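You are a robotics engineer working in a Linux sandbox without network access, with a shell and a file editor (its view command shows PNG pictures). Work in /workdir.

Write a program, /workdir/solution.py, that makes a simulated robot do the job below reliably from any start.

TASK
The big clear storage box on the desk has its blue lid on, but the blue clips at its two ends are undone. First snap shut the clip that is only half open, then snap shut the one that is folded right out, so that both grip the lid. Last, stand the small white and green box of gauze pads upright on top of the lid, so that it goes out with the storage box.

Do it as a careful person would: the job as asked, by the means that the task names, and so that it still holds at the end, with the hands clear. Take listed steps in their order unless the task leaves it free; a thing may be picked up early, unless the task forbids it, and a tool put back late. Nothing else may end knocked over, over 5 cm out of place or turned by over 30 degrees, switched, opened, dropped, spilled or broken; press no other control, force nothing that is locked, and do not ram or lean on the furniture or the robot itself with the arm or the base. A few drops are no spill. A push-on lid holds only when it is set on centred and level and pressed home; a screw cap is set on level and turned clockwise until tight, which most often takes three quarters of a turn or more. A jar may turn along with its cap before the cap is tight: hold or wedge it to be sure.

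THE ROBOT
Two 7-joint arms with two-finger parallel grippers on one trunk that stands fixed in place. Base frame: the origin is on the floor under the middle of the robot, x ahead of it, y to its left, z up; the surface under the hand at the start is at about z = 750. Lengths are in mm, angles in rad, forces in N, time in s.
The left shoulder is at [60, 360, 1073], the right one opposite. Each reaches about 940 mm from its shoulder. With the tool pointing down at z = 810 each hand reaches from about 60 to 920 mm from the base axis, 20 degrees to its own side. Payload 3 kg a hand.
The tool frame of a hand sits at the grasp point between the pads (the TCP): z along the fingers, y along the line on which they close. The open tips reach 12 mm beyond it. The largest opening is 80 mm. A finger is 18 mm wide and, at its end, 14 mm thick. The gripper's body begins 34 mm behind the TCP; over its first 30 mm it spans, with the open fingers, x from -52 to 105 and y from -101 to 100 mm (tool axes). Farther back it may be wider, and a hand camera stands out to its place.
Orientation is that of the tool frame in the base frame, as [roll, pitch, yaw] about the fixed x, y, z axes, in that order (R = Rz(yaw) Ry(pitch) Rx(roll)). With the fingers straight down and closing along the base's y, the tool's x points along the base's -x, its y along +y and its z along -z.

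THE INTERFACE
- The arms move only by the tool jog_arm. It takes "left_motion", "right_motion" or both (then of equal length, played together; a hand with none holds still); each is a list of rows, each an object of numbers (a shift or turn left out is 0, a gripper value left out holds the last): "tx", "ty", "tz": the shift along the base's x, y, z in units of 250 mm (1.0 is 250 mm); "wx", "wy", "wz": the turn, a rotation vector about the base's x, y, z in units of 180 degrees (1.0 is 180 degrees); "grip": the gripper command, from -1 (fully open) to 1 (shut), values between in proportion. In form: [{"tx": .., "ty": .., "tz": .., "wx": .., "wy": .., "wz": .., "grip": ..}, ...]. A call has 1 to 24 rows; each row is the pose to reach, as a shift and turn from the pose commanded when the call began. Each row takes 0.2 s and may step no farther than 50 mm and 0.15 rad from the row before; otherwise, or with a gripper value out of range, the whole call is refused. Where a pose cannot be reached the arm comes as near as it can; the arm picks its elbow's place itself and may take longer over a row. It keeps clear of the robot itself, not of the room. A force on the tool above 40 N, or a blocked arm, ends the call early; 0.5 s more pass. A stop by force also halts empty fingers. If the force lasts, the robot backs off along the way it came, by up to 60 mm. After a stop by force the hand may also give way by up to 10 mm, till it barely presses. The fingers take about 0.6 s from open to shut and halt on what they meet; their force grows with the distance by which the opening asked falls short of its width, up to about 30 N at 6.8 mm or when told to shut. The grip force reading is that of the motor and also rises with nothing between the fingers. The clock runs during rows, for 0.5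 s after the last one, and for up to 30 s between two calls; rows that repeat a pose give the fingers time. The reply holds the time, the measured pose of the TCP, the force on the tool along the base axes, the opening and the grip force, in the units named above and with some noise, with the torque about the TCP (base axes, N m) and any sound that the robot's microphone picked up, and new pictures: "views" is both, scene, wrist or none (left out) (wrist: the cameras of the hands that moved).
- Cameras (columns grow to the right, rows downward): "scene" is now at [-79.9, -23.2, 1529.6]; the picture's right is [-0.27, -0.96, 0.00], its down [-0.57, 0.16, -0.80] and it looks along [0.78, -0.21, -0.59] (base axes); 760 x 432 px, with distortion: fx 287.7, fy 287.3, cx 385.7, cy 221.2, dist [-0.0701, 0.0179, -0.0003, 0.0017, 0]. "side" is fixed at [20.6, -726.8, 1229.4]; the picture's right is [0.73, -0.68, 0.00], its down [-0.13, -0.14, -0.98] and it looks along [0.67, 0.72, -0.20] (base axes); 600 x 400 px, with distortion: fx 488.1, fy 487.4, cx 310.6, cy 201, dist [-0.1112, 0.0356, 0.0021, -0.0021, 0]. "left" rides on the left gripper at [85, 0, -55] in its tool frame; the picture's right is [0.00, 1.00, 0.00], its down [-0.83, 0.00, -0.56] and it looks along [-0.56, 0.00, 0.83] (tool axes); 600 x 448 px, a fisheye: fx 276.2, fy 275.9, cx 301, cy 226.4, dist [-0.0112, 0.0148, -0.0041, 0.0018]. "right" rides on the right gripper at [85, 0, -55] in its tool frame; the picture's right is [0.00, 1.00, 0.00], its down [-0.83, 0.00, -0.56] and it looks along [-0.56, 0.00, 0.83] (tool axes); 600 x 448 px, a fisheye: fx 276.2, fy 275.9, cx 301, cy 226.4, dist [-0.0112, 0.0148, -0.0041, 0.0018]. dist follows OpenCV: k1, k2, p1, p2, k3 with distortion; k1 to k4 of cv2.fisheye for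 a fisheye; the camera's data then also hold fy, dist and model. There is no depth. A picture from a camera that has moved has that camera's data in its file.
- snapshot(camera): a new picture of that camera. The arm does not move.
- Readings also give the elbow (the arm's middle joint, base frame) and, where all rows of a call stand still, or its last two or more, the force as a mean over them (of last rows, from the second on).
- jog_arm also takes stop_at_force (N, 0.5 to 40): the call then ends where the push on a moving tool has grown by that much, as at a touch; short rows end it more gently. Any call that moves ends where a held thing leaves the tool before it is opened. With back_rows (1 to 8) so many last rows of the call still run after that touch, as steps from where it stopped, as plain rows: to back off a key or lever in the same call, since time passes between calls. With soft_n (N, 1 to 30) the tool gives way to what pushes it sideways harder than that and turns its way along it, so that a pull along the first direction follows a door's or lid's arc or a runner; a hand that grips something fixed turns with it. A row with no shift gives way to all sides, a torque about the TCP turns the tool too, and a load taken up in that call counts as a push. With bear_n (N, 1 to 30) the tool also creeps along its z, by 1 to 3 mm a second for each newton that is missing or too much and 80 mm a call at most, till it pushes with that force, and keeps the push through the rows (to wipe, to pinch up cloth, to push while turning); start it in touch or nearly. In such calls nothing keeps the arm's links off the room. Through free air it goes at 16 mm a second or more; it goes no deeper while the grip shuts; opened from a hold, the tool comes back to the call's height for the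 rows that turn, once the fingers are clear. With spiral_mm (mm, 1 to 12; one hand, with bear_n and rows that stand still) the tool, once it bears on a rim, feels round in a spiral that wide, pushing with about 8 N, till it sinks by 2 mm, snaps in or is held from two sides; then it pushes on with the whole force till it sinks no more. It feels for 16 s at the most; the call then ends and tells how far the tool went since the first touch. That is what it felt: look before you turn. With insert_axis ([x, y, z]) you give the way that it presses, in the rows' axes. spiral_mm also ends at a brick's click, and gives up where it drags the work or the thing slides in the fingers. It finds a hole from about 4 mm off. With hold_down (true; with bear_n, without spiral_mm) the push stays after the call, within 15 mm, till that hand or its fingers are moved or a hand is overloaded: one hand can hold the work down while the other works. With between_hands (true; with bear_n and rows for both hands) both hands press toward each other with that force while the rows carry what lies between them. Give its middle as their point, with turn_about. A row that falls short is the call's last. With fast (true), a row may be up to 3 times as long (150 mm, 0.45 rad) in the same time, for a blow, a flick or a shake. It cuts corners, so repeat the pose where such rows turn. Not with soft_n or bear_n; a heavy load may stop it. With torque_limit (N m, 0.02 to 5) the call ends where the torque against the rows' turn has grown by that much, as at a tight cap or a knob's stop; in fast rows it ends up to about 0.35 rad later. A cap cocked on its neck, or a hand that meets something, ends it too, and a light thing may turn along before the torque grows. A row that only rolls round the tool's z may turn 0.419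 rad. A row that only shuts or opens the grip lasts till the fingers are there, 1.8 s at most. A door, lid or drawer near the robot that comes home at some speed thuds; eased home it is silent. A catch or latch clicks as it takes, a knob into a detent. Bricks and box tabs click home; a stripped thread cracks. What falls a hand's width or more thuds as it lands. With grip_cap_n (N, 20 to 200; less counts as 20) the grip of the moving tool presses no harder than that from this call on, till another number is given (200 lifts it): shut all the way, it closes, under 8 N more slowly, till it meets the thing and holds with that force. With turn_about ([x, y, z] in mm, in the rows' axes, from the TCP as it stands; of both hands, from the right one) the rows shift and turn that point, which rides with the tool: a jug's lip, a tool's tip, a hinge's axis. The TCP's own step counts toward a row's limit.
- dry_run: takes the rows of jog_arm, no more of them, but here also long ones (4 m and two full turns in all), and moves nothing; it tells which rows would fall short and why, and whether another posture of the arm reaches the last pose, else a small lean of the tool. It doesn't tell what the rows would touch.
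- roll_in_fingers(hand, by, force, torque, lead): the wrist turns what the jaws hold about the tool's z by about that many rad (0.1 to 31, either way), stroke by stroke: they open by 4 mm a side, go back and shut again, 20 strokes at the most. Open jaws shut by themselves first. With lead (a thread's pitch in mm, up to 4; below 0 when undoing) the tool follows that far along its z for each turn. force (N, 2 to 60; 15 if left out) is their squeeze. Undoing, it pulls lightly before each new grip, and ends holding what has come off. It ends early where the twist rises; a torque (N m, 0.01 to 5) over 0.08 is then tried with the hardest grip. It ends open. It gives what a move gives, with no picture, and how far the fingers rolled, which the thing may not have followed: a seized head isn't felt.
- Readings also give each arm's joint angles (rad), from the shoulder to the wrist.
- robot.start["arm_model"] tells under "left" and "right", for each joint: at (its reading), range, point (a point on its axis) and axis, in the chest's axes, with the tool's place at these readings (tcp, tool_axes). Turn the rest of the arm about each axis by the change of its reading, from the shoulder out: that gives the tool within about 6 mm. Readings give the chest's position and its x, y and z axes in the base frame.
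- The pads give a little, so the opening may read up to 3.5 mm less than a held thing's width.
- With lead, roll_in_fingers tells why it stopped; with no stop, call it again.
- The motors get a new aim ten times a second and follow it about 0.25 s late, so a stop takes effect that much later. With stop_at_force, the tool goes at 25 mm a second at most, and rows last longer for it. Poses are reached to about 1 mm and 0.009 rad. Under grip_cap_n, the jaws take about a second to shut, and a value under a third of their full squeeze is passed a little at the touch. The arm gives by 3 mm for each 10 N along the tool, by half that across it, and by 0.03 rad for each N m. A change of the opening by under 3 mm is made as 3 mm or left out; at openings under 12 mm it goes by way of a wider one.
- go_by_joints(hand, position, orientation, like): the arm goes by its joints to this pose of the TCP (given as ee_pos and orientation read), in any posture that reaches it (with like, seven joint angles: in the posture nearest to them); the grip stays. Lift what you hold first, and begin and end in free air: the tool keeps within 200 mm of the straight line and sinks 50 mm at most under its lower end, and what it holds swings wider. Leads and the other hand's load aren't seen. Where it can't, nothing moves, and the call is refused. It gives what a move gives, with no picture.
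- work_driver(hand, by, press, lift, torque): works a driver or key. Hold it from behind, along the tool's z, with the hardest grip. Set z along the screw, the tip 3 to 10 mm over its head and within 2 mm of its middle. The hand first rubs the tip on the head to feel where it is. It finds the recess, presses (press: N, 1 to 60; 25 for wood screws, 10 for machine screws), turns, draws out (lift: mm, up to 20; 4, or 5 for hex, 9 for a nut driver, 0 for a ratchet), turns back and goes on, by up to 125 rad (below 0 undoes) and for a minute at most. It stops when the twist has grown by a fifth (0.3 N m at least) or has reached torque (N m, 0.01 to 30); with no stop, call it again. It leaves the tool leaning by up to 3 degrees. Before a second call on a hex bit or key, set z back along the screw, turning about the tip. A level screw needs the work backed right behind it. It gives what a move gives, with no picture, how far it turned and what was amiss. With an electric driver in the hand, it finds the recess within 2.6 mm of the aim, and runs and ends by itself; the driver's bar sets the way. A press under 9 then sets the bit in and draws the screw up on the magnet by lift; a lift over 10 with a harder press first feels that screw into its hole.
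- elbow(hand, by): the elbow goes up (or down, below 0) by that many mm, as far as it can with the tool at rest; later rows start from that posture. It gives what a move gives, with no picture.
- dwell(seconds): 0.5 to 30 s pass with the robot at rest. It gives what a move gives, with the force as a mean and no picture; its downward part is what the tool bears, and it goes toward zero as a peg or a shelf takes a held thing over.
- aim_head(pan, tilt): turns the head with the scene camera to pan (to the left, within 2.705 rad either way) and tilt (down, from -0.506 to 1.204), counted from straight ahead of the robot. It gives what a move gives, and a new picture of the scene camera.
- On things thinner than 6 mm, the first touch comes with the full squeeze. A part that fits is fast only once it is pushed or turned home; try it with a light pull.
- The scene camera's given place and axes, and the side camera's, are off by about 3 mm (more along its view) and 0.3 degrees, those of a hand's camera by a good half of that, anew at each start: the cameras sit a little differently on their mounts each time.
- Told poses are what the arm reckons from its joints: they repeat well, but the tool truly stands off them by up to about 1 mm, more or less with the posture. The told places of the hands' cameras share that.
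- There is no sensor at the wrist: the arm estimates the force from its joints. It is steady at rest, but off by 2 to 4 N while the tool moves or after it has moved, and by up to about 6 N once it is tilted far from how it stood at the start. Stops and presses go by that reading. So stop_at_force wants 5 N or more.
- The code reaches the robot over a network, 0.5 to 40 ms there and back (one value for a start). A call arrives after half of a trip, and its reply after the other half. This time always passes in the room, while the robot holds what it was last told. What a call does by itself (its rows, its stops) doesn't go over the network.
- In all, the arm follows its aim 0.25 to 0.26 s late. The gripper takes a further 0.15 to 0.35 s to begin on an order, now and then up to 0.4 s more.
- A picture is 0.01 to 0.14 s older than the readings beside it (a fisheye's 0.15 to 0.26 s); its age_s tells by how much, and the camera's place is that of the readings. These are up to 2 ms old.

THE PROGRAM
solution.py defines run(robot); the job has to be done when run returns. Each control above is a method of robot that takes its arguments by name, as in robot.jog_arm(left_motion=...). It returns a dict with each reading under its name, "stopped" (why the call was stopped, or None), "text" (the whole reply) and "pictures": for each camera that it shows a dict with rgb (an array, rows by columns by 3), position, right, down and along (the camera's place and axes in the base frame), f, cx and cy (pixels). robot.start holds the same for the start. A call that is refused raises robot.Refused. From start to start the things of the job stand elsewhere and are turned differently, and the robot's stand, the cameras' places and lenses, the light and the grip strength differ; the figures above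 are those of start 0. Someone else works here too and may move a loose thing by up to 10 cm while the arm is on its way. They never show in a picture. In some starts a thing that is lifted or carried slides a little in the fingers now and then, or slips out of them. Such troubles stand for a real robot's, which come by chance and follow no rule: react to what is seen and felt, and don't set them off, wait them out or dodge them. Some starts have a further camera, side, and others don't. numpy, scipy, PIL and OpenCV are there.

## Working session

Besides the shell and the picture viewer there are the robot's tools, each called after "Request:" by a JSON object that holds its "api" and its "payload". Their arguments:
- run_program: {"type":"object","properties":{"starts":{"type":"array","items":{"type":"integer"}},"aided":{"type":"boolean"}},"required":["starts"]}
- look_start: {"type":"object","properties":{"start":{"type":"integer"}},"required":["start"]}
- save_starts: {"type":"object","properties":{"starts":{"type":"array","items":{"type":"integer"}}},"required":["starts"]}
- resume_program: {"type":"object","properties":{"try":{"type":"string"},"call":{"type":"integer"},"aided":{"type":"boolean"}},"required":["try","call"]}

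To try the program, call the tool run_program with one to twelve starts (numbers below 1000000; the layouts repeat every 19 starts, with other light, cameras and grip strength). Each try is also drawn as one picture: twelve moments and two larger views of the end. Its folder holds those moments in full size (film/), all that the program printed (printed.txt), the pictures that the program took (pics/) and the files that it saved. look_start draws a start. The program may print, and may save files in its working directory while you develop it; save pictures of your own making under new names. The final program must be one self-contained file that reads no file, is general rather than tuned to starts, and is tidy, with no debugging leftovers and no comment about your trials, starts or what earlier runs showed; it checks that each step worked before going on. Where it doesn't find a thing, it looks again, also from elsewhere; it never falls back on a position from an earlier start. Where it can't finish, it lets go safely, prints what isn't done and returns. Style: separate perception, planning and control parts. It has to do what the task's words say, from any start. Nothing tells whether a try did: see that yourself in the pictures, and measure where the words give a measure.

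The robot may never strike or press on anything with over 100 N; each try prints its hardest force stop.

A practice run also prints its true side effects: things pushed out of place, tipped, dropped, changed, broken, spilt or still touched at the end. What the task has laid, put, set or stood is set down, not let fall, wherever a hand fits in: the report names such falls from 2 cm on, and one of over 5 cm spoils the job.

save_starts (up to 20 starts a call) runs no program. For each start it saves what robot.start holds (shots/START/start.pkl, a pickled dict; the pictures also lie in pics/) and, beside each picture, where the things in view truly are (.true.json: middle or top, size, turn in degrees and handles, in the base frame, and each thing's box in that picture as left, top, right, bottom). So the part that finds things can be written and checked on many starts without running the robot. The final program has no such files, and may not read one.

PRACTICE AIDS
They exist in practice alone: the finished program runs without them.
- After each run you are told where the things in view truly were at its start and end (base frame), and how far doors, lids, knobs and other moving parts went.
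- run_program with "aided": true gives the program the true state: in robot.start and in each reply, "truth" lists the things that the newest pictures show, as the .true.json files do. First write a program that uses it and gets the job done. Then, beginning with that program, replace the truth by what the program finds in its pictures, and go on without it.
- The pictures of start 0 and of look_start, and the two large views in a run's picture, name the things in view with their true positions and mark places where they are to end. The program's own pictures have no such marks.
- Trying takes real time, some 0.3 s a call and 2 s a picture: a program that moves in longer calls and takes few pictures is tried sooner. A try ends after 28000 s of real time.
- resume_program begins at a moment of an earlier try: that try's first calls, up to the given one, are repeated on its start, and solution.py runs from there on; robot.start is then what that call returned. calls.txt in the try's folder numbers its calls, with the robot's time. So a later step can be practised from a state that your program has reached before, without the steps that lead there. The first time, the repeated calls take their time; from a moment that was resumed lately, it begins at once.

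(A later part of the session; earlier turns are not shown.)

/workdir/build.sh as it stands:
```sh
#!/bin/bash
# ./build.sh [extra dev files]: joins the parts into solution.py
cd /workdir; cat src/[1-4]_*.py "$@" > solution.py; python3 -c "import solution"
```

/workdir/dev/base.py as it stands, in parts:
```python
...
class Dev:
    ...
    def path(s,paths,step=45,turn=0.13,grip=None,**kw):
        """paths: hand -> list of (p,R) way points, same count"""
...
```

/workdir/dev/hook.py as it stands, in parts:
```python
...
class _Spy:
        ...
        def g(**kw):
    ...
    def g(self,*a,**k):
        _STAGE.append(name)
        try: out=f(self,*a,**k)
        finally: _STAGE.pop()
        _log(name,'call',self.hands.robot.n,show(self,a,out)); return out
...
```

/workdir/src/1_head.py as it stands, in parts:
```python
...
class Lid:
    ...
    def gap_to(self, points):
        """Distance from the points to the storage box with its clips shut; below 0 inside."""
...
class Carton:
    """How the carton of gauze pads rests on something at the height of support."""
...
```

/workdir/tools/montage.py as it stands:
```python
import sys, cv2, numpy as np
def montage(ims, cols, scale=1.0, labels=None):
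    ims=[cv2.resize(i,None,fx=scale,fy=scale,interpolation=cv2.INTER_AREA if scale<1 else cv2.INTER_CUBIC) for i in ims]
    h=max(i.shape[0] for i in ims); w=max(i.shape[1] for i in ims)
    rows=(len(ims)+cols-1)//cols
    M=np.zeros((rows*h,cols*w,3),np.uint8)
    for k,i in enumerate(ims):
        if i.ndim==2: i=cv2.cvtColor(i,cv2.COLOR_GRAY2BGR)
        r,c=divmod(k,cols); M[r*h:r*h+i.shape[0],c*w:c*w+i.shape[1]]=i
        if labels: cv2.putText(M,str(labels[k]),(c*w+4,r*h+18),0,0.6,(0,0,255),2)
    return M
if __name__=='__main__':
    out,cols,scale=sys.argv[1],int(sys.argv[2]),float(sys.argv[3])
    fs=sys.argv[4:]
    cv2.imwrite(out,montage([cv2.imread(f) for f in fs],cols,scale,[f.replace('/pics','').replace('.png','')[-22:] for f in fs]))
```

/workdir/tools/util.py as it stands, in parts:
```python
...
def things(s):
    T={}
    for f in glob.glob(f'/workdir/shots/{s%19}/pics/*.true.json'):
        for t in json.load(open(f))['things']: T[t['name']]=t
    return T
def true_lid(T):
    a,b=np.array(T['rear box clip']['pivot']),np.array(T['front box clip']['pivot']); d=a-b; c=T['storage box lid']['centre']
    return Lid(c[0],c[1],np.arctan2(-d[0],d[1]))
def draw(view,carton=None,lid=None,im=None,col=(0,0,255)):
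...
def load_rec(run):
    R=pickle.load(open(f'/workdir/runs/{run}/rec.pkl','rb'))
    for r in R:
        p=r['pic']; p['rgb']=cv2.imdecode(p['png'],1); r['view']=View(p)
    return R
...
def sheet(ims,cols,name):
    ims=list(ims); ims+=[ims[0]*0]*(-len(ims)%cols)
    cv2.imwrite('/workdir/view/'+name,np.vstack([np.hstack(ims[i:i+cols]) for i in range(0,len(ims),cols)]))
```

```bash
cd /workdir && cat src/4_control.py; cat dev/hook.py; cat dev/drop.py
```

```text
# ======================================================================================
# Control
# ======================================================================================

CLIP_ATTEMPTS = 8
CARTON_ATTEMPTS = 14
PRESS_LIMIT = 34.0
CARTON_GRIP = 20.0
SURE_SCORE = 1.0
ROW_TURN = 0.12


class Unfinished(Exception):
    """The job cannot be finished; the message says why."""


class Hands:
    """Moves the hands through poses and keeps the robot's latest reply."""

    def __init__(self, robot):
        self.robot = robot
        self.reply = robot.start
        self.clicks = 0
        self.aims = {hand: pose_at(np.zeros(3)) for hand in SIDES}
        self.aim_axes = {}
        for hand in SIDES:
            self.resync(hand)

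    def note(self, reply):
        self.reply = reply
        self.clicks += sum(line.count("click") for line in reply["text"].splitlines() if line.startswith("heard"))

    def position(self, hand):
        return np.array(self.reply[hand + "_ee_pos"], float)

    def force(self, hand):
        return np.linalg.norm(self.reply[hand + "_ft_force"])

    def opening(self, hand):
        return self.reply[hand + "_opening"]

    def resync(self, hand):
        """Takes the measured pose for the commanded one, as the robot does after a stop."""
        axes = Rotation.from_euler("xyz", self.reply[hand + "_orientation"]).as_matrix()
        last_yaw = self.aims[hand][3]
        yaw = last_yaw + wrapped(np.arctan2(-axes[0, 1], axes[1, 1]) - last_yaw)
        ahead, _, upward = turn_z(-yaw) @ axes[:, 2]
        self.aims[hand] = pose_at(self.position(hand), yaw, np.arctan2(-ahead, -upward))
        self.aim_axes[hand] = axes

    def turn_to(self, hand, pose):
        return Rotation.from_matrix(tool_axes(pose) @ self.aim_axes[hand].T).as_rotvec()

    def level(self, hand):
        """Turns the line on which the fingers close level, should it have been left askew."""
        turn = self.turn_to(hand, self.aims[hand])
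        if np.linalg.norm(turn) > 0.025:
            parts = np.linspace(0, 1, int(np.linalg.norm(turn) / ROW_TURN) + 2)[1:]
            self.jog({hand: [motion_row(np.zeros(3), part * turn) for part in parts]})
            self.resync(hand)

    def steps(self, paths, shift, turn):
        """Cuts paths of equally many poses into common steps of at most that shift and turn."""
        stations = np.swapaxes([[self.aims[hand], *path] for hand, path in paths.items()], 0, 1)
        steps = []
        for start, end in zip(stations, stations[1:]):
            size = max(np.linalg.norm((end - start)[:, :3], axis=1).max() / shift,
                       np.linalg.norm((end - start)[:, 3:], axis=1).max() / turn)
            steps.extend(np.linspace(start, end, max(int(np.ceil(size)), 1) + 1)[1:])
        return np.array(steps)

    def rows(self, hand, poses, opening=None):
        return [motion_row(pose[:3] - self.aims[hand][:3], self.turn_to(hand, pose), opening) for pose in poses]

    def reaches(self, hand, path):
        for shift, turn in ((150, 0.5), (300, 0.9), (600, 1.5)):
            poses = self.steps({hand: path}, shift, turn)[:, 0]
            if len(poses) <= 24:
                break
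        try:
            return "short" not in self.robot.dry_run(**{hand + "_motion": self.rows(hand, poses)})["text"]
        except self.robot.Refused:
            return False

    def jog(self, rows, **limits):
        """Plays rows for each hand named. False if the robot refused, stopped or fell short."""
        try:
            self.note(self.robot.jog_arm(**{hand + "_motion": rows[hand] for hand in rows}, **limits))
        except self.robot.Refused:
            return False
        if self.reply["stopped"] or "out of reach" in self.reply["text"]:
            for hand in rows:
                self.resync(hand)
            return False
        return True

    def move_together(self, paths, opening=None, stride=45.0, **limits):
        """Runs a path for each hand named. True if all of it was run."""
        for hand in paths:
            self.level(hand)
        steps = self.steps(paths, stride, ROW_TURN)
        for batch in np.array_split(steps, np.ceil(len(steps) / 24)):
            rows = {hand: self.rows(hand, batch[:, index], opening) for index, hand in enumerate(paths)}
            if not self.jog(rows, **limits):
                return False
            for hand, pose in zip(paths, batch[-1]):
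                self.aims[hand], self.aim_axes[hand] = pose, tool_axes(pose)
        return True

    def move(self, hand, *path, **options):
        return self.move_together({hand: path}, **options)

    def travel(self, goals, opening=None):
        return self.move_together({hand: way_overhead(self.aims[hand], goals[hand]) for hand in goals}, opening)

    def set_opening(self, hand, opening, **limits):
        return self.move(hand, *[self.aims[hand]] * 2, opening=opening, **limits)

    def back_off(self, hand):
        return self.move(hand, backed_off(self.aims[hand]), stride=20.0)

    def look(self, *cameras):
        """Pictures are older than their readings, so the hands come to rest first."""
        self.note(self.robot.dwell(seconds=0.5))
        return [View(self.robot.snapshot(camera=camera)["pictures"][camera]) for camera in cameras]

    def look_with_head(self, pan, tilt):
        self.note(self.robot.aim_head(pan=pan, tilt=tilt))
        return self.look("scene")


def motion_row(shift, turn, opening=None):
    row = dict(zip(("tx", "ty", "tz", "wx", "wy", "wz"), map(float, (*shift / 250, *turn / np.pi))))
    return row if opening is None else {**row, "grip": float(1 - 2 * opening / FULL_OPENING)}


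class Job:
    """The steps of the job, each checked before the next."""

    def __init__(self, robot):
        self.hands = Hands(robot)
        self.lid = None
        self.failed_poses = []
        self.to_do = ["shut the half-open clip", "shut the fully open clip", "stand the gauze box on the lid"]

    def carry_out(self):
        self.locate_lid()
        for end in self.clips_in_order():
            self.shut_clip(end)
            self.to_do.pop(0)
        self.stand_carton()
        self.to_do.pop(0)

    def withdraw(self):
        for hand in SIDES:
            self.hands.travel({hand: survey_pose(hand)})

    # ------------------------------------------------------------------------ the lid

    def locate_lid(self):
        """Finds the lid from the head, and from new places of the head and hands if need be."""
        for pan, x in ((0.0, None), (0.0, 480.0), (0.5, 620.0), (-0.5, 380.0)):
            views = self.hands.look_with_head(pan, 0.75)
            if x:
                self.hands.travel({hand: shifted(survey_pose(hand, x, 300.0), 100 * UP) for hand in SIDES})
                views += self.hands.look(*SIDES)
            lid = find_lid(views, self.lid)
            if lid:
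                self.lid = lid
                return
        raise Unfinished("the storage box's lid was not found")

    def inspect_clips(self, *ends):
        """Looks down on those ends of the lid, renews its place and gives the clips' angles."""
        for _ in range(4):
            before = self.lid
            goals = {hand_for_end(before, end): clip_look_pose(before, end) for end in ends}
            self.hands.travel(goals, opening=0.0)
            views = self.hands.look(*goals)
            lid = find_lid(views, before)
            if lid is None:
                self.locate_lid()
                continue
            self.lid = lid
            if np.linalg.norm(lid.centre - before.centre) < 25:
                return [clip_angle(view, lid, end) for view, end in zip(views, ends)]
        raise Unfinished("the lid's ends could not be made out")

    # ------------------------------------------------------------------------ the clips

    def clips_in_order(self):
        """The two ends, that with the less open clip first."""
        ends = (1, -1)
        return [end for _, end in sorted(zip(self.inspect_clips(*ends), ends))]

    def shut_clip(self, end):
        """Works at a clip until it has been heard to click and is seen to lie on the rim."""
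        clicks_before = self.hands.clicks
        for attempt in range(CLIP_ATTEMPTS):
            hand = hand_for_end(self.lid, end)
            if self.reach_flap(hand, end):
                self.push_flap(hand, end, inward_share=0.3 + 0.15 * (attempt % 4))
            angle, = self.inspect_clips(end)
            if angle > np.radians(15):
                clicks_before = self.hands.clicks
            if self.hands.clicks > clicks_before:
                return
        raise Unfinished("a clip did not click shut")

    def reach_flap(self, hand, end):
        """Brings the fingers down outside the flap, after a close look that the box is still there."""
        for _ in range(4):
            before = self.lid
            if not self.hands.move(hand, shifted(flap_pose(before, end, CLIP_FULLY_OPEN, gap=12.0), 100 * UP)):
                return False
            lid = find_lid(self.hands.look(hand), before)
            if lid is None:
                return False
            self.lid = lid
            if np.linalg.norm(lid.clip_point(end, 0, 0, 0) - before.clip_point(end, 0, 0, 0)) < 6:
                start = flap_pose(lid, end, CLIP_FULLY_OPEN, gap=12.0)
                return (self.hands.move(hand, shifted(start, 35 * UP))
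                        and self.hands.move(hand, start, stop_at_force=10))
        return False

    def push_flap(self, hand, end, inward_share):
        """Swings the flap in, then presses it down harder and harder until it clicks."""
        hands = self.hands
        clicks_before = hands.clicks
        hands.move(hand, *flap_sweep(self.lid, end), stop_at_force=18)
        inward = -self.lid.outward(end)
        for step in range(16):
            if hands.clicks > clicks_before or hands.force(hand) > PRESS_LIMIT:
                break
            share = 1.0 if step < 2 else inward_share
            if not hands.move(hand, shifted(hands.aims[hand], 1.5 * (share * inward - UP))):
                break

    # ------------------------------------------------------------------------ finding the carton

    def hand_for_carton(self, carton):
        """The hand that is nearer to the carton; the other is sent out of its way."""
        hand, other = sorted(SIDES, key=lambda name: np.linalg.norm(self.hands.aims[name][:3] - carton.centre))
        if np.linalg.norm(self.hands.aims[other] - survey_pose(other)) > 1:
            self.hands.travel({other: survey_pose(other)})
        return hand

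    def locate_carton(self, expected):
        """The carton, seen from close by, and the views of it. Starts where it was last known."""
        for guess in itertools.chain([expected] if expected else [], self.survey()):
            for _ in range(2):
                views = self.look_closely(guess)
                place = guess.centre
                guess, score = pin_down_carton(views, self.lid, place)
                if score < 0.75 * SURE_SCORE:
                    break
                if score > SURE_SCORE and np.linalg.norm(guess.centre - place) < 70:
                    return guess, views
        raise Unfinished("the gauze box was not found")

    def survey(self):
        """Yields likely cartons, looking over the desk from new places for as long as asked."""
        for places in SURVEY_PLACES:
            views = []
            for x, y in places:
                self.hands.travel({hand: survey_pose(hand, x, y) for hand in SIDES}, opening=FULL_OPENING)
                views += self.hands.look(*SIDES)
            self.lid = find_lid(views, self.lid) or self.lid
            tried = []
            for carton, _ in find_cartons(views, self.lid, *WORKSPACE):
                if len(tried) < 2 and all(np.linalg.norm(carton.centre - other) > 80 for other in tried):
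                    tried.append(carton.centre)
                    yield carton

    def look_closely(self, carton):
        hand = self.hand_for_carton(carton)
        views = []
        for pose in carton_look_poses(carton, self.lid, hand):
            self.hands.travel({hand: pose}, opening=FULL_OPENING)
            views += self.hands.look(hand)
        return views

    # ------------------------------------------------------------------------ moving the carton

    def stand_carton(self):
        """Works at the carton until it has been set down on the lid and is seen to stand there."""
        carton, set_down = None, False
        for _ in range(CARTON_ATTEMPTS):
            carton, views = self.locate_carton(carton)
            if set_down and carton.stands_on_lid:
                return
            hand = self.hand_for_carton(carton)
            transfer = self.choose_transfer(hand, carton, views)
            if transfer is None:
                carton, set_down = self.drag_clear(hand, carton, views), False
                continue
            transfer = self.take(hand, transfer, views)
            set_down = transfer is not None and self.set_on_lid(hand, transfer)
            if set_down:
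                carton = Carton(self.lid.x, self.lid.y, 0.0, "foot", LID_TOP_Z)
        raise Unfinished("the gauze box would not stay in the fingers or on the lid")

    def workable(self, hand, pose, path):
        """Whether the path is in reach, and its pose at the carton has not failed before."""
        tried = any(np.all(np.abs(pose - failed) < (7, 7, 7, 0.1, 0.1)) for failed in self.failed_poses)
        return not tried and self.hands.reaches(hand, path)

    def choose_transfer(self, hand, carton, views):
        for transfer in plan_transfers(carton, self.lid, views, hand)[:150]:
            path = [*approach(transfer.grasp, carton), transfer.grasp, *transfer.carry(self.lid),
                    transfer.release(self.lid)]
            if self.workable(hand, transfer.grasp, path):
                return transfer
        return None

    def come_near(self, hand, pose, carton, opening):
        over, near = approach(pose, carton)
        return self.hands.travel({hand: over}, opening) and self.hands.move(hand, near)

    def drag_clear(self, hand, carton, views):
        """Slides the carton out to where it can be taken; gives it as it should then rest."""
        hands = self.hands
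        for touch, end in plan_drags(carton, self.lid, views, hand)[:60]:
            if not self.workable(hand, touch, [*approach(touch, carton), touch, end]):
                continue
            self.failed_poses.append(touch)
            if not self.come_near(hand, touch, carton, opening=0.0):
                return carton
            dragged = (hands.move(hand, shifted(touch, 8 * UP), stop_at_force=8)
                       and hands.move(hand, touch, stride=1.0, stop_at_force=14)
                       and hands.move(hand, end, stop_at_force=14))
            hands.back_off(hand)
            return replace(carton, x=end[0], y=end[1]) if dragged else carton
        raise Unfinished("the hand cannot get at the gauze box")

    def take(self, hand, transfer, views):
        """Grips the carton. Gives the transfer as it was gripped, or None with the fingers clear."""
        hands = self.hands
        if self.come_near(hand, transfer.grasp, transfer.carton, transfer.opening):
            last_look = hands.look(hand)
            carton, score = fit_carton(last_look, transfer.carton)
            if score < 0.6 * SURE_SCORE or np.linalg.norm(carton.centre - transfer.carton.centre) > 8:
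                self.failed_poses.append(transfer.grasp)
                return None
            transfer = transfer.follow(fit_carton(views + last_look, transfer.carton)[0])
            if hands.move(hand, backed_off(transfer.grasp), transfer.grasp, stop_at_force=7):
                hands.set_opening(hand, 0.0, grip_cap_n=CARTON_GRIP)
                if self.holds(hand, transfer):
                    return transfer
            self.let_go(hand, transfer)
        self.failed_poses.append(transfer.grasp)
        return None

    def holds(self, hand, transfer):
        lost = "left the tool" in (self.hands.reply["stopped"] or "")
        return not lost and abs(self.hands.opening(hand) - transfer.width) < 4.5

    def set_on_lid(self, hand, transfer):
        """Carries the carton over and sets it down, or else puts it back. The hand ends up empty."""
        lifted, over_lid = transfer.carry(self.lid)
        set_down = (self.hands.move(hand, lifted, over_lid, stride=25.0) and self.holds(hand, transfer)
                    and self.lower(hand, transfer, transfer.release(self.lid)))
        if not set_down and self.holds(hand, transfer):
            self.failed_poses.append(transfer.grasp)
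            self.hands.move(hand, at_height(self.hands.aims[hand], lifted[2]), lifted, stride=25.0)
            self.lower(hand, transfer, transfer.grasp)
        self.let_go(hand, transfer)
        return set_down

    def lower(self, hand, transfer, resting):
        """Goes down toward the pose at which the carton should rest. True once the touch is felt.

        A stop higher up counts only if it recurs: the carton may have slid down in the fingers.
        """
        hands = self.hands
        for _ in range(6):
            before = hands.position(hand)[2]
            if hands.move(hand, shifted(resting, -12 * UP), stop_at_force=5) or not self.holds(hand, transfer):
                return False
            height = hands.position(hand)[2]
            if height < resting[2] + 2 or before - height < 2.5:
                return True
        return False

    def let_go(self, hand, transfer):
        self.hands.set_opening(hand, transfer.opening)
        self.hands.back_off(hand)


def run(robot):
    job = Job(robot)
    try:
        job.carry_out()
        print("Done: both clips are shut and the gauze box stands on the lid.")
    except (Unfinished, robot.Refused) as trouble:
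        print(f"Stopped, as {trouble}. Not done: {'; '.join(job.to_do)}.")
    job.withdraw()


# ---- dev hook: logs only
import pickle as _pk
_run=run; _T={}; _LOG=[]; _REC=[]
def _log(*a): _LOG.append(' '.join(str(x) for x in a))
def _r(x): return np.round(np.asarray(x,float),1).tolist()
class _Spy:
    def __init__(s,robot): s._r=robot; s.start=robot.start; s.Refused=robot.Refused; s.n=0; s._see(robot.start)
    def _see(s,r):
        for t in r.get('truth') or []:
            n=t['name']
            if n in _T and n in('storage box lid','box of gauze pads') and np.linalg.norm(np.subtract(t['centre'],_T[n]['centre']))>8 and (n[0]=='s' or _STAGE[-1] not in('set_on_lid','lower') or t['tilt']>2): _log('   truth change',s.n,_STAGE[-1],n,t['centre'],t['yaw'],t['tilt'])
            _T[n]=t
    def __getattr__(s,name):
        f=getattr(s._r,name)
        def g(**kw):
            try: r=f(**kw)
            except s.Refused as e: _log('   truth REFUSED',name,e); raise
            s.n+=1; s._see(r)
            for c,p in (r.get('pictures') or {}).items():
                q={k:v for k,v in p.items() if k!='rgb'}; q['png']=cv2.imencode('.png',np.asarray(p['rgb']))[1]
                _REC.append(dict(n=s.n,cam=c,pic=q,truth={k:_T.get(k) for k in('storage box lid','box of gauze pads','rear box clip','front box clip')},stage=_STAGE[-1]))
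            if name=='jog_arm' and _STAGE[-1]=='push_flap':
                h='left' if 'left_motion' in kw else 'right'; _F.append(r[h+'_ft_force'])
            if name=='jog_arm':
                extra=[l[:170] for l in r['text'].split('\n') if l.startswith('heard') or 'out of reach' in l]
                if r['stopped'] or extra or (_STAGE[-1] in('push_flap',) and np.abs(r['left_ft_force']+r['right_ft_force']).max()>16):
                    h='left' if 'left_motion' in kw else 'right'
                    _log('   call',s.n,'t',r['t'],h,r[h+'_ee_pos'],r[h+'_ft_force'],r[h+'_opening'],(r['stopped'] or '')[:62],extra)
            return r
        return g
_STAGE=['']; _F=[]
def _true_lid():
    a,b=np.array(_T['rear box clip']['pivot']),np.array(_T['front box clip']['pivot']); d=a-b; c=_T['storage box lid']['centre']
    return Lid(c[0],c[1],np.arctan2(-d[0],d[1]))
def _cs(c):
    s='%s %.0f (%.0f %.0f %.0f)'%(c.rest,c.support,c.x,c.y,np.degrees(c.yaw))
    if 'box of gauze pads' in _T:
        g=_T['box of gauze pads']; s+=' err %s %.0f'%(_r((c.centre-g['centre'])@turn_z(c.yaw)),np.degrees(wrapped(c.yaw-np.radians(g['yaw']),np.pi)))
    return s
def _ls(l):
    if 'front box clip' not in _T: return _r([l.x,l.y,np.degrees(l.yaw)])
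    L=_true_lid(); return 'lid err',_r([*L.from_base(l.centre)[:2],np.degrees(l.yaw-L.yaw)]),'clips',_T['rear box clip']['now'],_T['front box clip']['now']
def _wrap(name,show):
    f=getattr(Job,name)
    def g(self,*a,**k):
        _STAGE.append(name)
        try: out=f(self,*a,**k)
        finally: _STAGE.pop()
        _log(name,'call',self.hands.robot.n,show(self,a,out)); return out
    setattr(Job,name,g)
_wrap('locate_lid',lambda j,a,o:_ls(j.lid))
_wrap('inspect_clips',lambda j,a,o:(a,_r(np.degrees(o)),_ls(j.lid)))
_wrap('reach_flap',lambda j,a,o:(o,_ls(j.lid)))
def _pf(j,a,o):
    F=list(_F); _F.clear(); return j.hands.clicks,len(F),'peak',max(F,key=np.linalg.norm)
_wrap('push_flap',_pf)
_wrap('look_closely',lambda j,a,o:_cs(a[0]))
_wrap('locate_carton',lambda j,a,o:(_cs(o[0]),_ls(j.lid)))
_wrap('choose_transfer',lambda j,a,o:(a[0],o and (round(o.width),_r((o.grasp[:3]-o.carton.centre)@turn_z(o.grasp[3])),_r(np.degrees([*o.grasp[3:],o.final_yaw,o.final_lean]).round()))))
_wrap('drag_clear',lambda j,a,o:(_cs(a[1]),'->',_cs(o),_r(np.degrees(j.hands.aims[a[0]][3:])),_T.get('box of gauze pads',{}).get('centre')))
_wrap('take',lambda j,a,o:(o and _cs(o.carton),j.hands.opening(a[0])))
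_wrap('lower',lambda j,a,o:(o,'dz %.1f'%(j.hands.position(a[0])[2]-a[2][2]),[_T.get('box of gauze pads',{}).get(k) for k in('centre','tilt')]))
_wrap('set_on_lid',lambda j,a,o:o)
_fc=find_cartons
def find_cartons(*a):
    F=_fc(*a); out=[]
    for c,q in F:
        if all(np.hypot(c.x-d.x,c.y-d.y)>15 or c.rest!=d.rest or (abs(wrapped(c.yaw-d.yaw))>2 and c.rest in('face','side')) for d,_ in out): out.append((c,q))
    _log('   cartons',['%s %.0f %.0f %.0f: %.2f'%(c.rest,c.x,c.y,np.degrees(c.yaw),q) for c,q in out[:3]]); return F
_fit=fit_carton
def fit_carton(views,c,*a):
    o=_fit(views,c,*a)
    if _STAGE[-1]=='take': _log('   refit',len(views),_cs(o[0]),'%.2f'%o[1])
    return o
_pin=pin_down_carton
def pin_down_carton(*a):
    o=_pin(*a)
    if o[0] and o[0].support not in(DESK_Z,LID_TOP_Z): _log('   truth free fit',_cs(o[0]),_r(np.degrees(o[0].angles[:2])),'%.2f'%o[1])
    return o
def run(robot):
    try: _run(_Spy(robot))
    finally:
        open('log.txt','w').write('\n'.join(_LOG)+'\n'); _pk.dump(_REC,open('rec.pkl','wb'))

# ---- dev: lets the carton fall on purpose, to practise the recovery
_DROPS=[2]; _RANGE=(0.4,0.85)
_jog0=_Spy.__getattr__
def _ga(s,name):
    g=_jog0(s,name)
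    if name!='jog_arm': return g
    def h(**kw):
        key=[k for k in kw if k.endswith('_motion')][0]
        if _STAGE[-1]=='set_on_lid' and _PLAN and len(kw[key])>6:
            rows=kw[key]
            if _PLAN[0]>=len(rows): _PLAN[0]-=len(rows); return g(**kw)
            k=_PLAN.pop(); rows=[dict(r,grip=-1.0) if i>=k else r for i,r in enumerate(rows[:k+4])]
            r=dict(g(**{**kw,key:rows})); r['stopped']='the held thing left the tool'
            _log('   truth dropped at',r[key[:-6]+'ee_pos'],_T['box of gauze pads']['centre'],_T['box of gauze pads']['tilt'])
            return r
        return g(**kw)
    return h
_Spy.__getattr__=_ga; _PLAN=[]
_sol=Job.set_on_lid
def _sol2(self,hand,tr):
    _PLAN.clear()
    if _DROPS[0]>0:
        _DROPS[0]-=1
        n=len(self.hands.steps({hand:tr.carry(self.lid)},25.0,0.12))
        rng=np.random.default_rng(int(abs(tr.grasp[0]*1000))%100000)
        _PLAN.append(max(int(n*rng.uniform(*_RANGE))-3,1))
    return _sol(self,hand,tr)
Job.set_on_lid=_sol2
```

```bash
cd /workdir && ./build.sh && ls runs | tail -30 && cat tools/util.py tools/brief.py && cat runs/016_start32/log.txt | cut -c1-260 | tail -50
```

```text
012_start16
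012_start20
012_start21
012_start22
012_start23
012_start24
012_start25
012_start26
012_start27
012_start28
012_start29
012_start30
013_start10
013_start11
013_start13
013_start14
013_start15
013_start17
013_start3
013_start6
014_start10
015_start15
016_start32
016_start33
016_start34
016_start35
016_start36
016_start37
016_start38
016_start41
import sys,json,glob,pickle,time,os
import numpy as np, cv2
sys.path[:0]=['/workdir/tools']
from montage import montage
exec(''.join(open(f).read() for f in sorted(glob.glob('/workdir/src/[1-3]_*.py'))))
def loadv(path):
    path=path.replace('.png',''); j=json.load(open(path+'.json')); j['rgb']=cv2.imread(path+'.png')[...,::-1].copy(); return View(j)
def things(s):
    T={}
    for f in glob.glob(f'/workdir/shots/{s%19}/pics/*.true.json'):
        for t in json.load(open(f))['things']: T[t['name']]=t
    return T
def true_lid(T):
    a,b=np.array(T['rear box clip']['pivot']),np.array(T['front box clip']['pivot']); d=a-b; c=T['storage box lid']['centre']
    return Lid(c[0],c[1],np.arctan2(-d[0],d[1]))
def draw(view,carton=None,lid=None,im=None,col=(0,0,255)):
    im=view.rgb[...,::-1].astype(np.uint8).copy() if im is None else im
    if carton:
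        C=carton.corners
        for i in range(8):
            for b in (1,2,4):
                if not i&b:
                    uv=view.project(np.linspace(C[i],C[i|b],6))[0]; cv2.polylines(im,[np.int32(uv*16)],False,(255,0,255) if (i&1 and b!=1) else col,1,cv2.LINE_AA,4)
    if lid:
        uv=view.project(lid.to_base(lid_outline()[0]+UP*RIM_TOP_Z))[0]; cv2.polylines(im,[np.int32(uv*16)],True,col,1,cv2.LINE_AA,4)
    return im
def load_rec(run):
    R=pickle.load(open(f'/workdir/runs/{run}/rec.pkl','rb'))
    for r in R:
        p=r['pic']; p['rgb']=cv2.imdecode(p['png'],1); r['view']=View(p)
    return R
def true_carton(r):
    g=r['truth']['box of gauze pads']; x,y,z=g['centre']
    return Carton(x,y,np.radians(g['yaw']),'foot',DESK_Z if z<900 else LID_TOP_Z)
def rec_lid(R):
    for r in R[::-1]:
        if all(r['truth'].get(k) for k in('storage box lid','rear box clip','front box clip')): return true_lid(r['truth'])
def crop(view,point,size=60,scale=3,im=None):
    im=view.rgb[...,::-1].astype(np.uint8) if im is None else im
    u,v=view.project(np.asarray(point,float)[None])[0][0]
    M=np.float32([[scale,0,size*scale-u*scale],[0,scale,size*scale-v*scale]])
    return cv2.warpAffine(im,M,(2*size*scale,2*size*scale),flags=cv2.INTER_CUBIC)
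def sheet(ims,cols,name):
    ims=list(ims); ims+=[ims[0]*0]*(-len(ims)%cols)
    cv2.imwrite('/workdir/view/'+name,np.vstack([np.hstack(ims[i:i+cols]) for i in range(0,len(ims),cols)]))
import sys,glob,re
for d in sorted(glob.glob('/workdir/runs/%s_*'%sys.argv[1]),key=lambda d:int(d.split('start')[1])):
    L=open(d+'/log.txt').read().split('\n'); print('==',d.split('/')[-1]); out=[]
    for l in L:
        l=l.replace('np.float64','').replace("'",'')
        if l.startswith('push_flap'): out.append('push '+l.split('(',1)[1][:-1])
        elif l.startswith('inspect'): out.append('ang '+re.search(r'\), (\[.*?\])',l).group(1))
        elif l.startswith('reach_flap'): out.append('lid'+re.search(r'(\[.*?\])',l).group(1) if 'True' in l and 'err' in l else l)
        elif l.startswith('   cartons'): out.append('C '+'/'.join(re.findall(r'(\w+) [-\d]+ [-\d]+ [-\d]+: ([-\d.]+)',l)[i][0][:2]+re.findall(r': ([-\d.]+)',l)[i] for i in range(min(2,l.count(':')))))
        elif l.startswith('   refit'): out.append('refit'+(l.split('err')[1] if 'err' in l else l[8:]))
        elif l.startswith('choose'): out.append(re.sub(r'(\d\.\d)\d{6,}',r'\1',l.split('(',1)[1]))
        elif l.startswith('drag'): out.append('\n  !! '+l+'\n')
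        elif l.startswith('lower'): out.append('lower'+l.split('(',1)[1])
        elif l.startswith(('take','set_on')): 
            if 'None' in l or 'False' in l: out.append('\n  !! '+l+'\n')
        elif l.startswith('   call'):
            if 'click' not in l and 'changed by' not in l and not l.endswith(' []') or 'left the' in l or ('stopped' in l and 'changed by' not in l and 'click' not in l): out.append('\n  !! '+l+'\n')
        elif l.startswith('   truth'): out.append('\n  !! '+l+'\n')
    if len(sys.argv)>2: out=[o for o in out if not o.startswith(('push','ang','lid','refit')) and 'set_on_lid call' not in o]
    print(' | '.join(out).replace('\n | \n','\n').replace('box of gauze pads','').replace('.0,',',').replace('.0]',']'))
   cartons ['side 901 538 90: 0.77', 'foot 924 493 163: 0.72', 'side 1010 534 234: 0.67']
   call 112 t 183.0 left [815.8, 498.9, 1099.9] [1.5, 1.3, -0.1] 79.5  ['left hand out of reach, approached as far as the arm can: row 2 (row 2: the arm is stretched; short by 39.0 mm and 0.0 rad)']
   call 115 t 185.3 left [815.5, 499.5, 1100.1] [0.1, 0.9, 1.7] 79.5  ['left hand out of reach, approached as far as the arm can: row 2 (row 2: the arm is stretched; short by 27.0 mm and 0.0 rad)']
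look_closely call 117 side 750 (901 538 90) err [341.5, -413.8, -26.0] -32
   cartons ['foot 924 494 163: 1.00', 'side 903 536 93: 0.76', 'side 908 669 -1: 0.73']
locate_carton call 117 ('foot 750 (924 494 163) err [-326.0, -415.7, -9.5] 41', ('lid err', [-1.0, -3.7, 0.0], 'clips', -0.0, -0.0))
choose_transfer call 118 ('left', (26, [-10.0, 0.0, 44.6], [-17.0, -45.0, -52.0, -45.0]))
   call 119 t 194.8 left [815.3, 499.6, 1102.0] [1.3, 1.1, 0.6] 60.0  ['left hand out of reach, approached as far as the arm can: row 1 (row 1: the arm is stretched; short by 21.0 mm and 0.0 rad)']
take call 119 (None, 60.0)
   call 120 t 196.3 left [815.2, 499.7, 1102.0] [1.7, 1.1, -0.3] 80.0  ['left hand out of reach, approached as far as the arm can: row 2 (row 2: the arm is stretched; short by 36.0 mm and 0.0 rad)']
   call 123 t 198.3 left [815.7, 499.8, 1101.7] [1.5, 2.0, -0.4] 80.0  ['left hand out of reach, approached as far as the arm can: row 2 (row 2: the arm is stretched; short by 31.0 mm and 0.0 rad)']
look_closely call 125 foot 750 (924 494 163) err [-326.0, -415.7, -9.5] 41
   cartons ['foot 924 494 163: 1.00', 'side 901 536 89: 0.77', 'side 908 669 -1: 0.72']
locate_carton call 125 ('foot 750 (924 494 163) err [-326.2, -415.5, -9.5] 41', ('lid err', [-1.0, -3.7, 0.0], 'clips', -0.0, -0.0))
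choose_transfer call 126 ('left', (26, [-10.0, 0.0, 42.2], [-17.0, -38.0, -52.0, -38.0]))
   call 127 t 207.8 left [814.5, 499.5, 1106.0] [2.2, 1.8, -0.8] 62.1  ['left hand out of reach, approached as far as the arm can: row 1 (row 1: the arm is stretched; short by 33.0 mm and 0.0 rad)']
take call 127 (None, 62.1)
   call 128 t 209.3 left [814.4, 499.7, 1105.9] [1.7, 1.7, -0.6] 80.0  ['left hand out of reach, approached as far as the arm can: row 2 (row 2: the arm is stretched; short by 37.0 mm and 0.0 rad)']
   call 131 t 211.5 left [814.3, 499.7, 1105.8] [1.7, 1.7, -0.6] 80.0  ['left hand out of reach, approached as far as the arm can: row 2 (row 2: the arm is stretched; short by 32.0 mm and 0.0 rad)']
look_closely call 133 foot 750 (924 494 163) err [-326.2, -415.5, -9.5] 41
   cartons ['foot 924 494 163: 1.00', 'side 903 536 93: 0.76', 'side 907 669 -1: 0.73']
   call 134 t 220.8 left [815.1, 500.0, 1105.2] [1.7, 1.4, -0.4] 80.0  ['left hand out of reach, approached as far as the arm can: row 2 (row 2: the arm is stretched; short by 36.0 mm and 0.0 rad)']
   call 137 t 223.0 left [815.0, 499.9, 1105.3] [1.7, 1.6, -0.5] 80.0  ['left hand out of reach, approached as far as the arm can: row 2 (row 2: the arm is stretched; short by 32.0 mm and 0.0 rad)']
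look_closely call 139 foot 750 (924 494 163) err [-326.3, -415.8, -9.5] 41
   cartons ['foot 924 494 163: 0.97', 'side 903 536 93: 0.78', 'side 908 669 -1: 0.72']
   cartons ['side 808 73 -10: 0.70', 'side 848 666 3: 0.67', 'head 395 160 87: 0.61']
   call 149 t 250.3 left [816.1, 226.1, 1103.6] [2.0, 1.7, -0.3] 80.0  ['left hand out of reach, approached as far as the arm can: row 11 (row 11: the arm is stretched; short by 43.0 mm and 0.0 rad)']
look_closely call 154 side 750 (808 73 -10) err [335.7, -62.6, -26.0] 48
   cartons ['side 894 -0 94: 0.69', 'face 923 -11 7: 0.55', 'face 920 -14 193: 0.43']
   call 155 t 263.2 left [823.9, 441.4, 1100.4] [0.0, 1.2, 0.8] 80.0  ['left hand out of reach, approached as far as the arm can: row 10 (row 10: the arm is stretched; short by 8.0 mm and 0.0 rad)']
   call 158 t 265.4 left [816.4, 497.6, 1099.2] [1.0, 0.2, 1.1] 80.0  ['left hand out of reach, approached as far as the arm can: row 3 (row 3: the arm is stretched; short by 19.0 mm and 0.0 rad)']
look_closely call 160 side 750 (848 666 3) err [384.4, 451.3, -26.0] 61
   cartons ['side 1006 527 237: 0.68', 'side 897 536 99: 0.65', 'foot 924 493 163: 0.62']
   cartons ['side 384 598 88: 0.67', 'head 421 501 94: 0.62', 'head 379 581 91: 0.59']
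look_closely call 175 side 750 (384 598 88) err [400.3, 118.3, -26.0] -34
   cartons ['face 342 542 89: 0.33', 'side 361 622 91: 0.31', 'foot 341 755 86: 0.31']
look_closely call 181 head 750 (421 501 94) err [310.7, 47.4, -9.5] -28
   cartons ['foot 374 573 168: 0.39', 'face 376 458 179: 0.34', 'face 377 649 -1: 0.32']
   cartons ['side 839 666 2: 0.69', 'face 541 -279 330: 0.65', 'face 922 -2 194: 0.60']
   call 191 t 335.1 left [784.5, 585.3, 1128.1] [1.1, 1.3, -1.4] 80.0  ['left hand out of reach, approached as far as the arm can: row 5 (row 5: the arm is stretched; short by 10.0 mm and 0.0 rad)']
   call 194 t 337.1 left [783.4, 587.8, 1127.0] [0.0, 0.4, -1.0] 80.0  ['left hand out of reach, approached as far as the arm can: row 2 (row 2: the arm is stretched; short by 39.0 mm and 0.0 rad)']
look_closely call 196 side 750 (839 666 2) err [366.0, 459.7, -26.0] 60
   cartons ['foot 922 513 -8: 0.95', 'head 741 661 2: 0.85', 'side 904 542 89: 0.71']
   call 197 t 345.1 left [783.4, 587.7, 1127.0] [0.0, 0.4, -0.5] 80.0  ['left hand out of reach, approached as far as the arm can: row 2 (row 2: the arm is stretched; short by 36.0 mm and 0.0 rad)']
   call 200 t 347.1 left [785.1, 585.7, 1125.2] [-0.6, 1.3, -0.1] 80.0  ['left hand out of reach, approached as far as the arm can: row 2 (row 2: the arm is stretched; short by 38.0 mm and 0.0 rad)']
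look_closely call 202 foot 750 (922 513 -8) err [382.1, 378.0, -9.5] 50
   cartons ['foot 920 512 -15: 0.94', 'side 903 532 88: 0.71', 'foot 861 667 -1: 0.66']
look_closely call 209 face 955 (541 -279 330) err [280.9, -383.4, 156.0] 28
   cartons ['head 408 -124 89: 0.50', 'head 408 -161 88: 0.48', 'head 408 -76 87: 0.48']
   truth free fit side 743 (408 -271 91) err [-462.8, 91.3, -33.0] -31 [-33.1, -1.3] 0.55
```

```bash
cd /workdir && python3 - <<'E'
import sys; sys.path.insert(0,'tools')
from util import *
for s in range(19):
    T=things(s); g=T.get('box of gauze pads'); L=true_lid(T) if 'rear box clip' in T and 'front box clip' in T else None
    print(s, g and (g['centre'],g['yaw']), L and (round(L.x),round(L.y),round(np.degrees(L.yaw))), L and g and round(float(L.gap_to(np.array(g['centre'])))))
print({k:(v.get('centre'),v.get('size')) for k,v in things(32).items()})
R=load_rec('016_start32')
ims=[]
for r in R:
    if r['n'] in (114,117,124,125): print(r['n'],r['cam']); ims.append(draw(r['view'],Carton(924,494,np.radians(163),'foot',750)))
sheet(ims,2,'fp.png')
E
cat runs/016_start32/log.txt | cut -c1-260 | head -50
```

```text
0 ([445.0, 339.0, 802.0], -40.0) (630, -100, 0) 168
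1 ([592.0, 453.0, 802.0], 6.0) (630, -100, 0) 260
2 ([595.0, 579.0, 802.0], 160.0) (630, 0, 0) 286
3 ([528.0, 503.0, 802.0], -64.0) (565, 40, 7) 171
4 ([562.0, 448.0, 802.0], -161.0) (630, -50, 0) 205
5 ([603.0, 505.0, 802.0], 3.0) (680, -50, 0) 262
6 ([568.0, 455.0, 802.0], -20.0) (620, 39, -3) 120
7 ([529.0, 615.0, 802.0], 21.0) (597, 78, 19) 242
8 ([611.0, 427.0, 802.0], 44.0) (630, -100, 0) 234
9 ([612.0, 624.0, 802.0], -30.0) (606, 45, 13) 280
10 ([425.0, 438.0, 802.0], 63.0) (551, -80, -1) 234
11 ([605.0, 301.0, 802.0], 85.0) (572, -70, 8) 73
12 ([586.0, 492.0, 802.0], 71.0) (630, -100, 0) 299
13 ([460.0, 228.0, 802.0], -50.0) (630, -100, 0) 60
14 ([577.0, 450.0, 802.0], -95.0) (557, -2, 7) 154
15 ([513.0, 319.0, 802.0], 165.0) (651, -15, -4) 52
16 ([699.0, 527.0, 802.0], -166.0) (632, -29, 2) 261
17 ([540.0, 450.0, 802.0], 144.0) (534, -130, 5) 284
18 ([526.0, 453.0, 802.0], 84.0) (680, -50, 0) 223
{'rear box clip': ([630.0, 197.0, 927.0], None), 'front box clip': ([630.0, -408.0, 913.0], None), 'box of gauze pads': ([460.0, 228.0, 802.0], [72.0, 26.0, 105.0]), 'storage box lid': ([630.0, -100.0, 940.0], [359.0, 566.0, 30.0])}
114 left
117 left
125 left
locate_lid call 3 ('lid err', [-6.7, 6.8, 0.0], 'clips', 42.0, 80.0)
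inspect_clips call 7 ((1, -1), [41.0, 79.0], ('lid err', [-2.4, -1.9, 0.9], 'clips', 42.0, 80.0))
reach_flap call 15 (True, ('lid err', [-1.0, 0.9, -0.3], 'clips', 42.0, 80.0))
   call 22 t 22.7 left [629.9, 154.2, 953.3] [0.0, 3.0, 0.9] 9.6 stopped in row 1 (left hand): the force on the tool passed its ['heard: click']
push_flap call 22 (1, 7, 'peak', [-1.5, 3.5, 8.1])
inspect_clips call 25 ((1,), [-3.0], ('lid err', [-4.8, 0.6, 0.4], 'clips', -0.0, 80.0))
reach_flap call 33 (True, ('lid err', [2.4, -4.7, -0.2], 'clips', -0.0, 80.0))
   call 42 t 43.3 right [631.8, -356.8, 953.6] [-0.1, -0.8, 2.0] 9.9 stopped in row 1 (right hand): the force on the tool passed it ['heard: click']
push_flap call 42 (2, 9, 'peak', [-4.6, -6.0, 12.1])
inspect_clips call 45 ((-1,), [-2.0], ('lid err', [1.7, -4.0, -0.4], 'clips', -0.0, -0.0))
   cartons ['foot 455 226 130: 1.05', 'side 792 53 316: 0.76', 'side 846 667 4: 0.67']
look_closely call 60 foot 750 (455 226 130) err [1.7, 5.6, 0.5] -0
   cartons ['foot 456 227 130: 1.61', 'head 456 227 130: 0.60', 'head 401 101 91: 0.45']
locate_carton call 60 ('foot 750 (456 227 130) err [2.2, 3.5, 0.5] -0', ('lid err', [-1.1, -3.5, 0.0], 'clips', -0.0, -0.0))
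choose_transfer call 61 ('left', (26, [-10.0, -0.0, 28.5], [-50.0, 0.0, -50.0, 0.0]))
   refit 1 foot 750 (458 230 132) err [3.2, -0.1, 0.5] 2 1.39
   refit 3 foot 750 (456 228 129) err [2.2, 2.8, 0.5] -1 1.46
take call 67 ('foot 750 (456 228 129) err [2.5, 0.0, -0.5] -1', 25.5)
   truth change 68 set_on_lid box of gauze pads [488.0, 195.0, 813.0] -57.0 41
   call 68 t 89.4 left [472.4, 190.3, 1071.2] [1.0, 2.4, 0.7] 79.5  ['heard: thud']
   truth dropped at [472.4, 190.3, 1071.2] [488.0, 195.0, 813.0] 41
set_on_lid call 70 False
look_closely call 76 foot 750 (456 227 130) err [45.5, 3.8, -10.5] 7
   cartons ['foot 491 182 126: 0.56', 'foot 475 210 123: 0.52', 'side 493 189 134: 0.47']
   truth free fit foot 762 (484 193 124) err [0.9, 4.3, 2.0] 1 [32.5, 21.0] 1.07
locate_carton call 76 ('foot 762 (484 193 124) err [0.9, 4.3, 2.0] 1', ('lid err', [-1.1, -3.5, 0.0], 'clips', -0.0, -0.0))
choose_transfer call 76 ('left', None)
drag_clear call 83 ('foot 762 (484 193 124) err [2.3, 4.6, 3.0] 2', '->', 'foot 762 (484 359 124) err [140.1, -87.8, 3.0] 2', [90.0, 60.0], [489.0, 194.0, 812.0])
look_closely call 90 foot 762 (484 359 124) err [140.1, -87.8, 3.0] 2
   cartons ['foot 369 326 0: 0.74', 'foot 482 198 121: 0.53', 'side 486 193 124: 0.52']
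   cartons ['foot 800 83 164: 0.65', 'side 849 665 3: 0.65', 'side 536 956 -1: 0.59']
   call 100 t 160.6 left [815.0, 226.8, 1102.7] [1.2, 1.2, 2.1] 79.5  ['left hand out of reach, approached as far as the arm can: row 11 (row 11: the arm is stretched; short by 32.0 mm and 0.0 rad)']
look_closely call 105 foot 750 (800 83 164) err [-329.5, 19.5, -9.5] 42
   cartons ['foot 881 18 109: 0.64', 'face 924 -11 7: 0.55', 'foot 751 171 168: 0.47']
   call 106 t 173.6 left [821.9, 456.0, 1099.4] [1.9, 0.9, 0.2] 79.5  ['left hand out of reach, approached as far as the arm can: row 10 (row 10: the arm is stretched; short by 23.0 mm and 0.0 rad)']
   call 109 t 176.0 left [815.8, 498.5, 1099.2] [1.8, 0.0, -0.6] 79.5  ['left hand out of reach, approached as far as the arm can: row 3 (row 3: the arm is stretched; short by 42.0 mm and 0.0 rad)']
look_closely call 111 side 750 (849 665 3) err [380.4, 455.0, -26.0] 61
   cartons ['side 901 538 90: 0.77', 'foot 924 493 163: 0.72', 'side 1010 534 234: 0.67']
   call 112 t 183.0 left [815.8, 498.9, 1099.9] [1.5, 1.3, -0.1] 79.5  ['left hand out of reach, approached as far as the arm can: row 2 (row 2: the arm is stretched; short by 39.0 mm and 0.0 rad)']
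   call 115 t 185.3 left [815.5, 499.5, 1100.1] [0.1, 0.9, 1.7] 79.5  ['left hand out of reach, approached as far as the arm can: row 2 (row 2: the arm is stretched; short by 27.0 mm and 0.0 rad)']
look_closely call 117 side 750 (901 538 90) err [341.5, -413.8, -26.0] -32
   cartons ['foot 924 494 163: 1.00', 'side 903 536 93: 0.76', 'side 908 669 -1: 0.73']
locate_carton call 117 ('foot 750 (924 494 163) err [-326.0, -415.7, -9.5] 41', ('lid err', [-1.0, -3.7, 0.0], 'clips', -0.0, -0.0))
choose_transfer call 118 ('left', (26, [-10.0, 0.0, 44.6], [-17.0, -45.0, -52.0, -45.0]))
   call 119 t 194.8 left [815.3, 499.6, 1102.0] [1.3, 1.1, 0.6] 60.0  ['left hand out of reach, approached as far as the arm can: row 1 (row 1: the arm is stretched; short by 21.0 mm and 0.0 rad)']
take call 119 (None, 60.0)
   call 120 t 196.3 left [815.2, 499.7, 1102.0] [1.7, 1.1, -0.3] 80.0  ['left hand out of reach, approached as far as the arm can: row 2 (row 2: the arm is stretched; short by 36.0 mm and 0.0 rad)']
   call 123 t 198.3 left [815.7, 499.8, 1101.7] [1.5, 2.0, -0.4] 80.0  ['left hand out of reach, approached as far as the arm can: row 2 (row 2: the arm is stretched; short by 31.0 mm and 0.0 rad)']
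look_closely call 125 foot 750 (924 494 163) err [-326.0, -415.7, -9.5] 41
   cartons ['foot 924 494 163: 1.00', 'side 901 536 89: 0.77', 'side 908 669 -1: 0.72']
```

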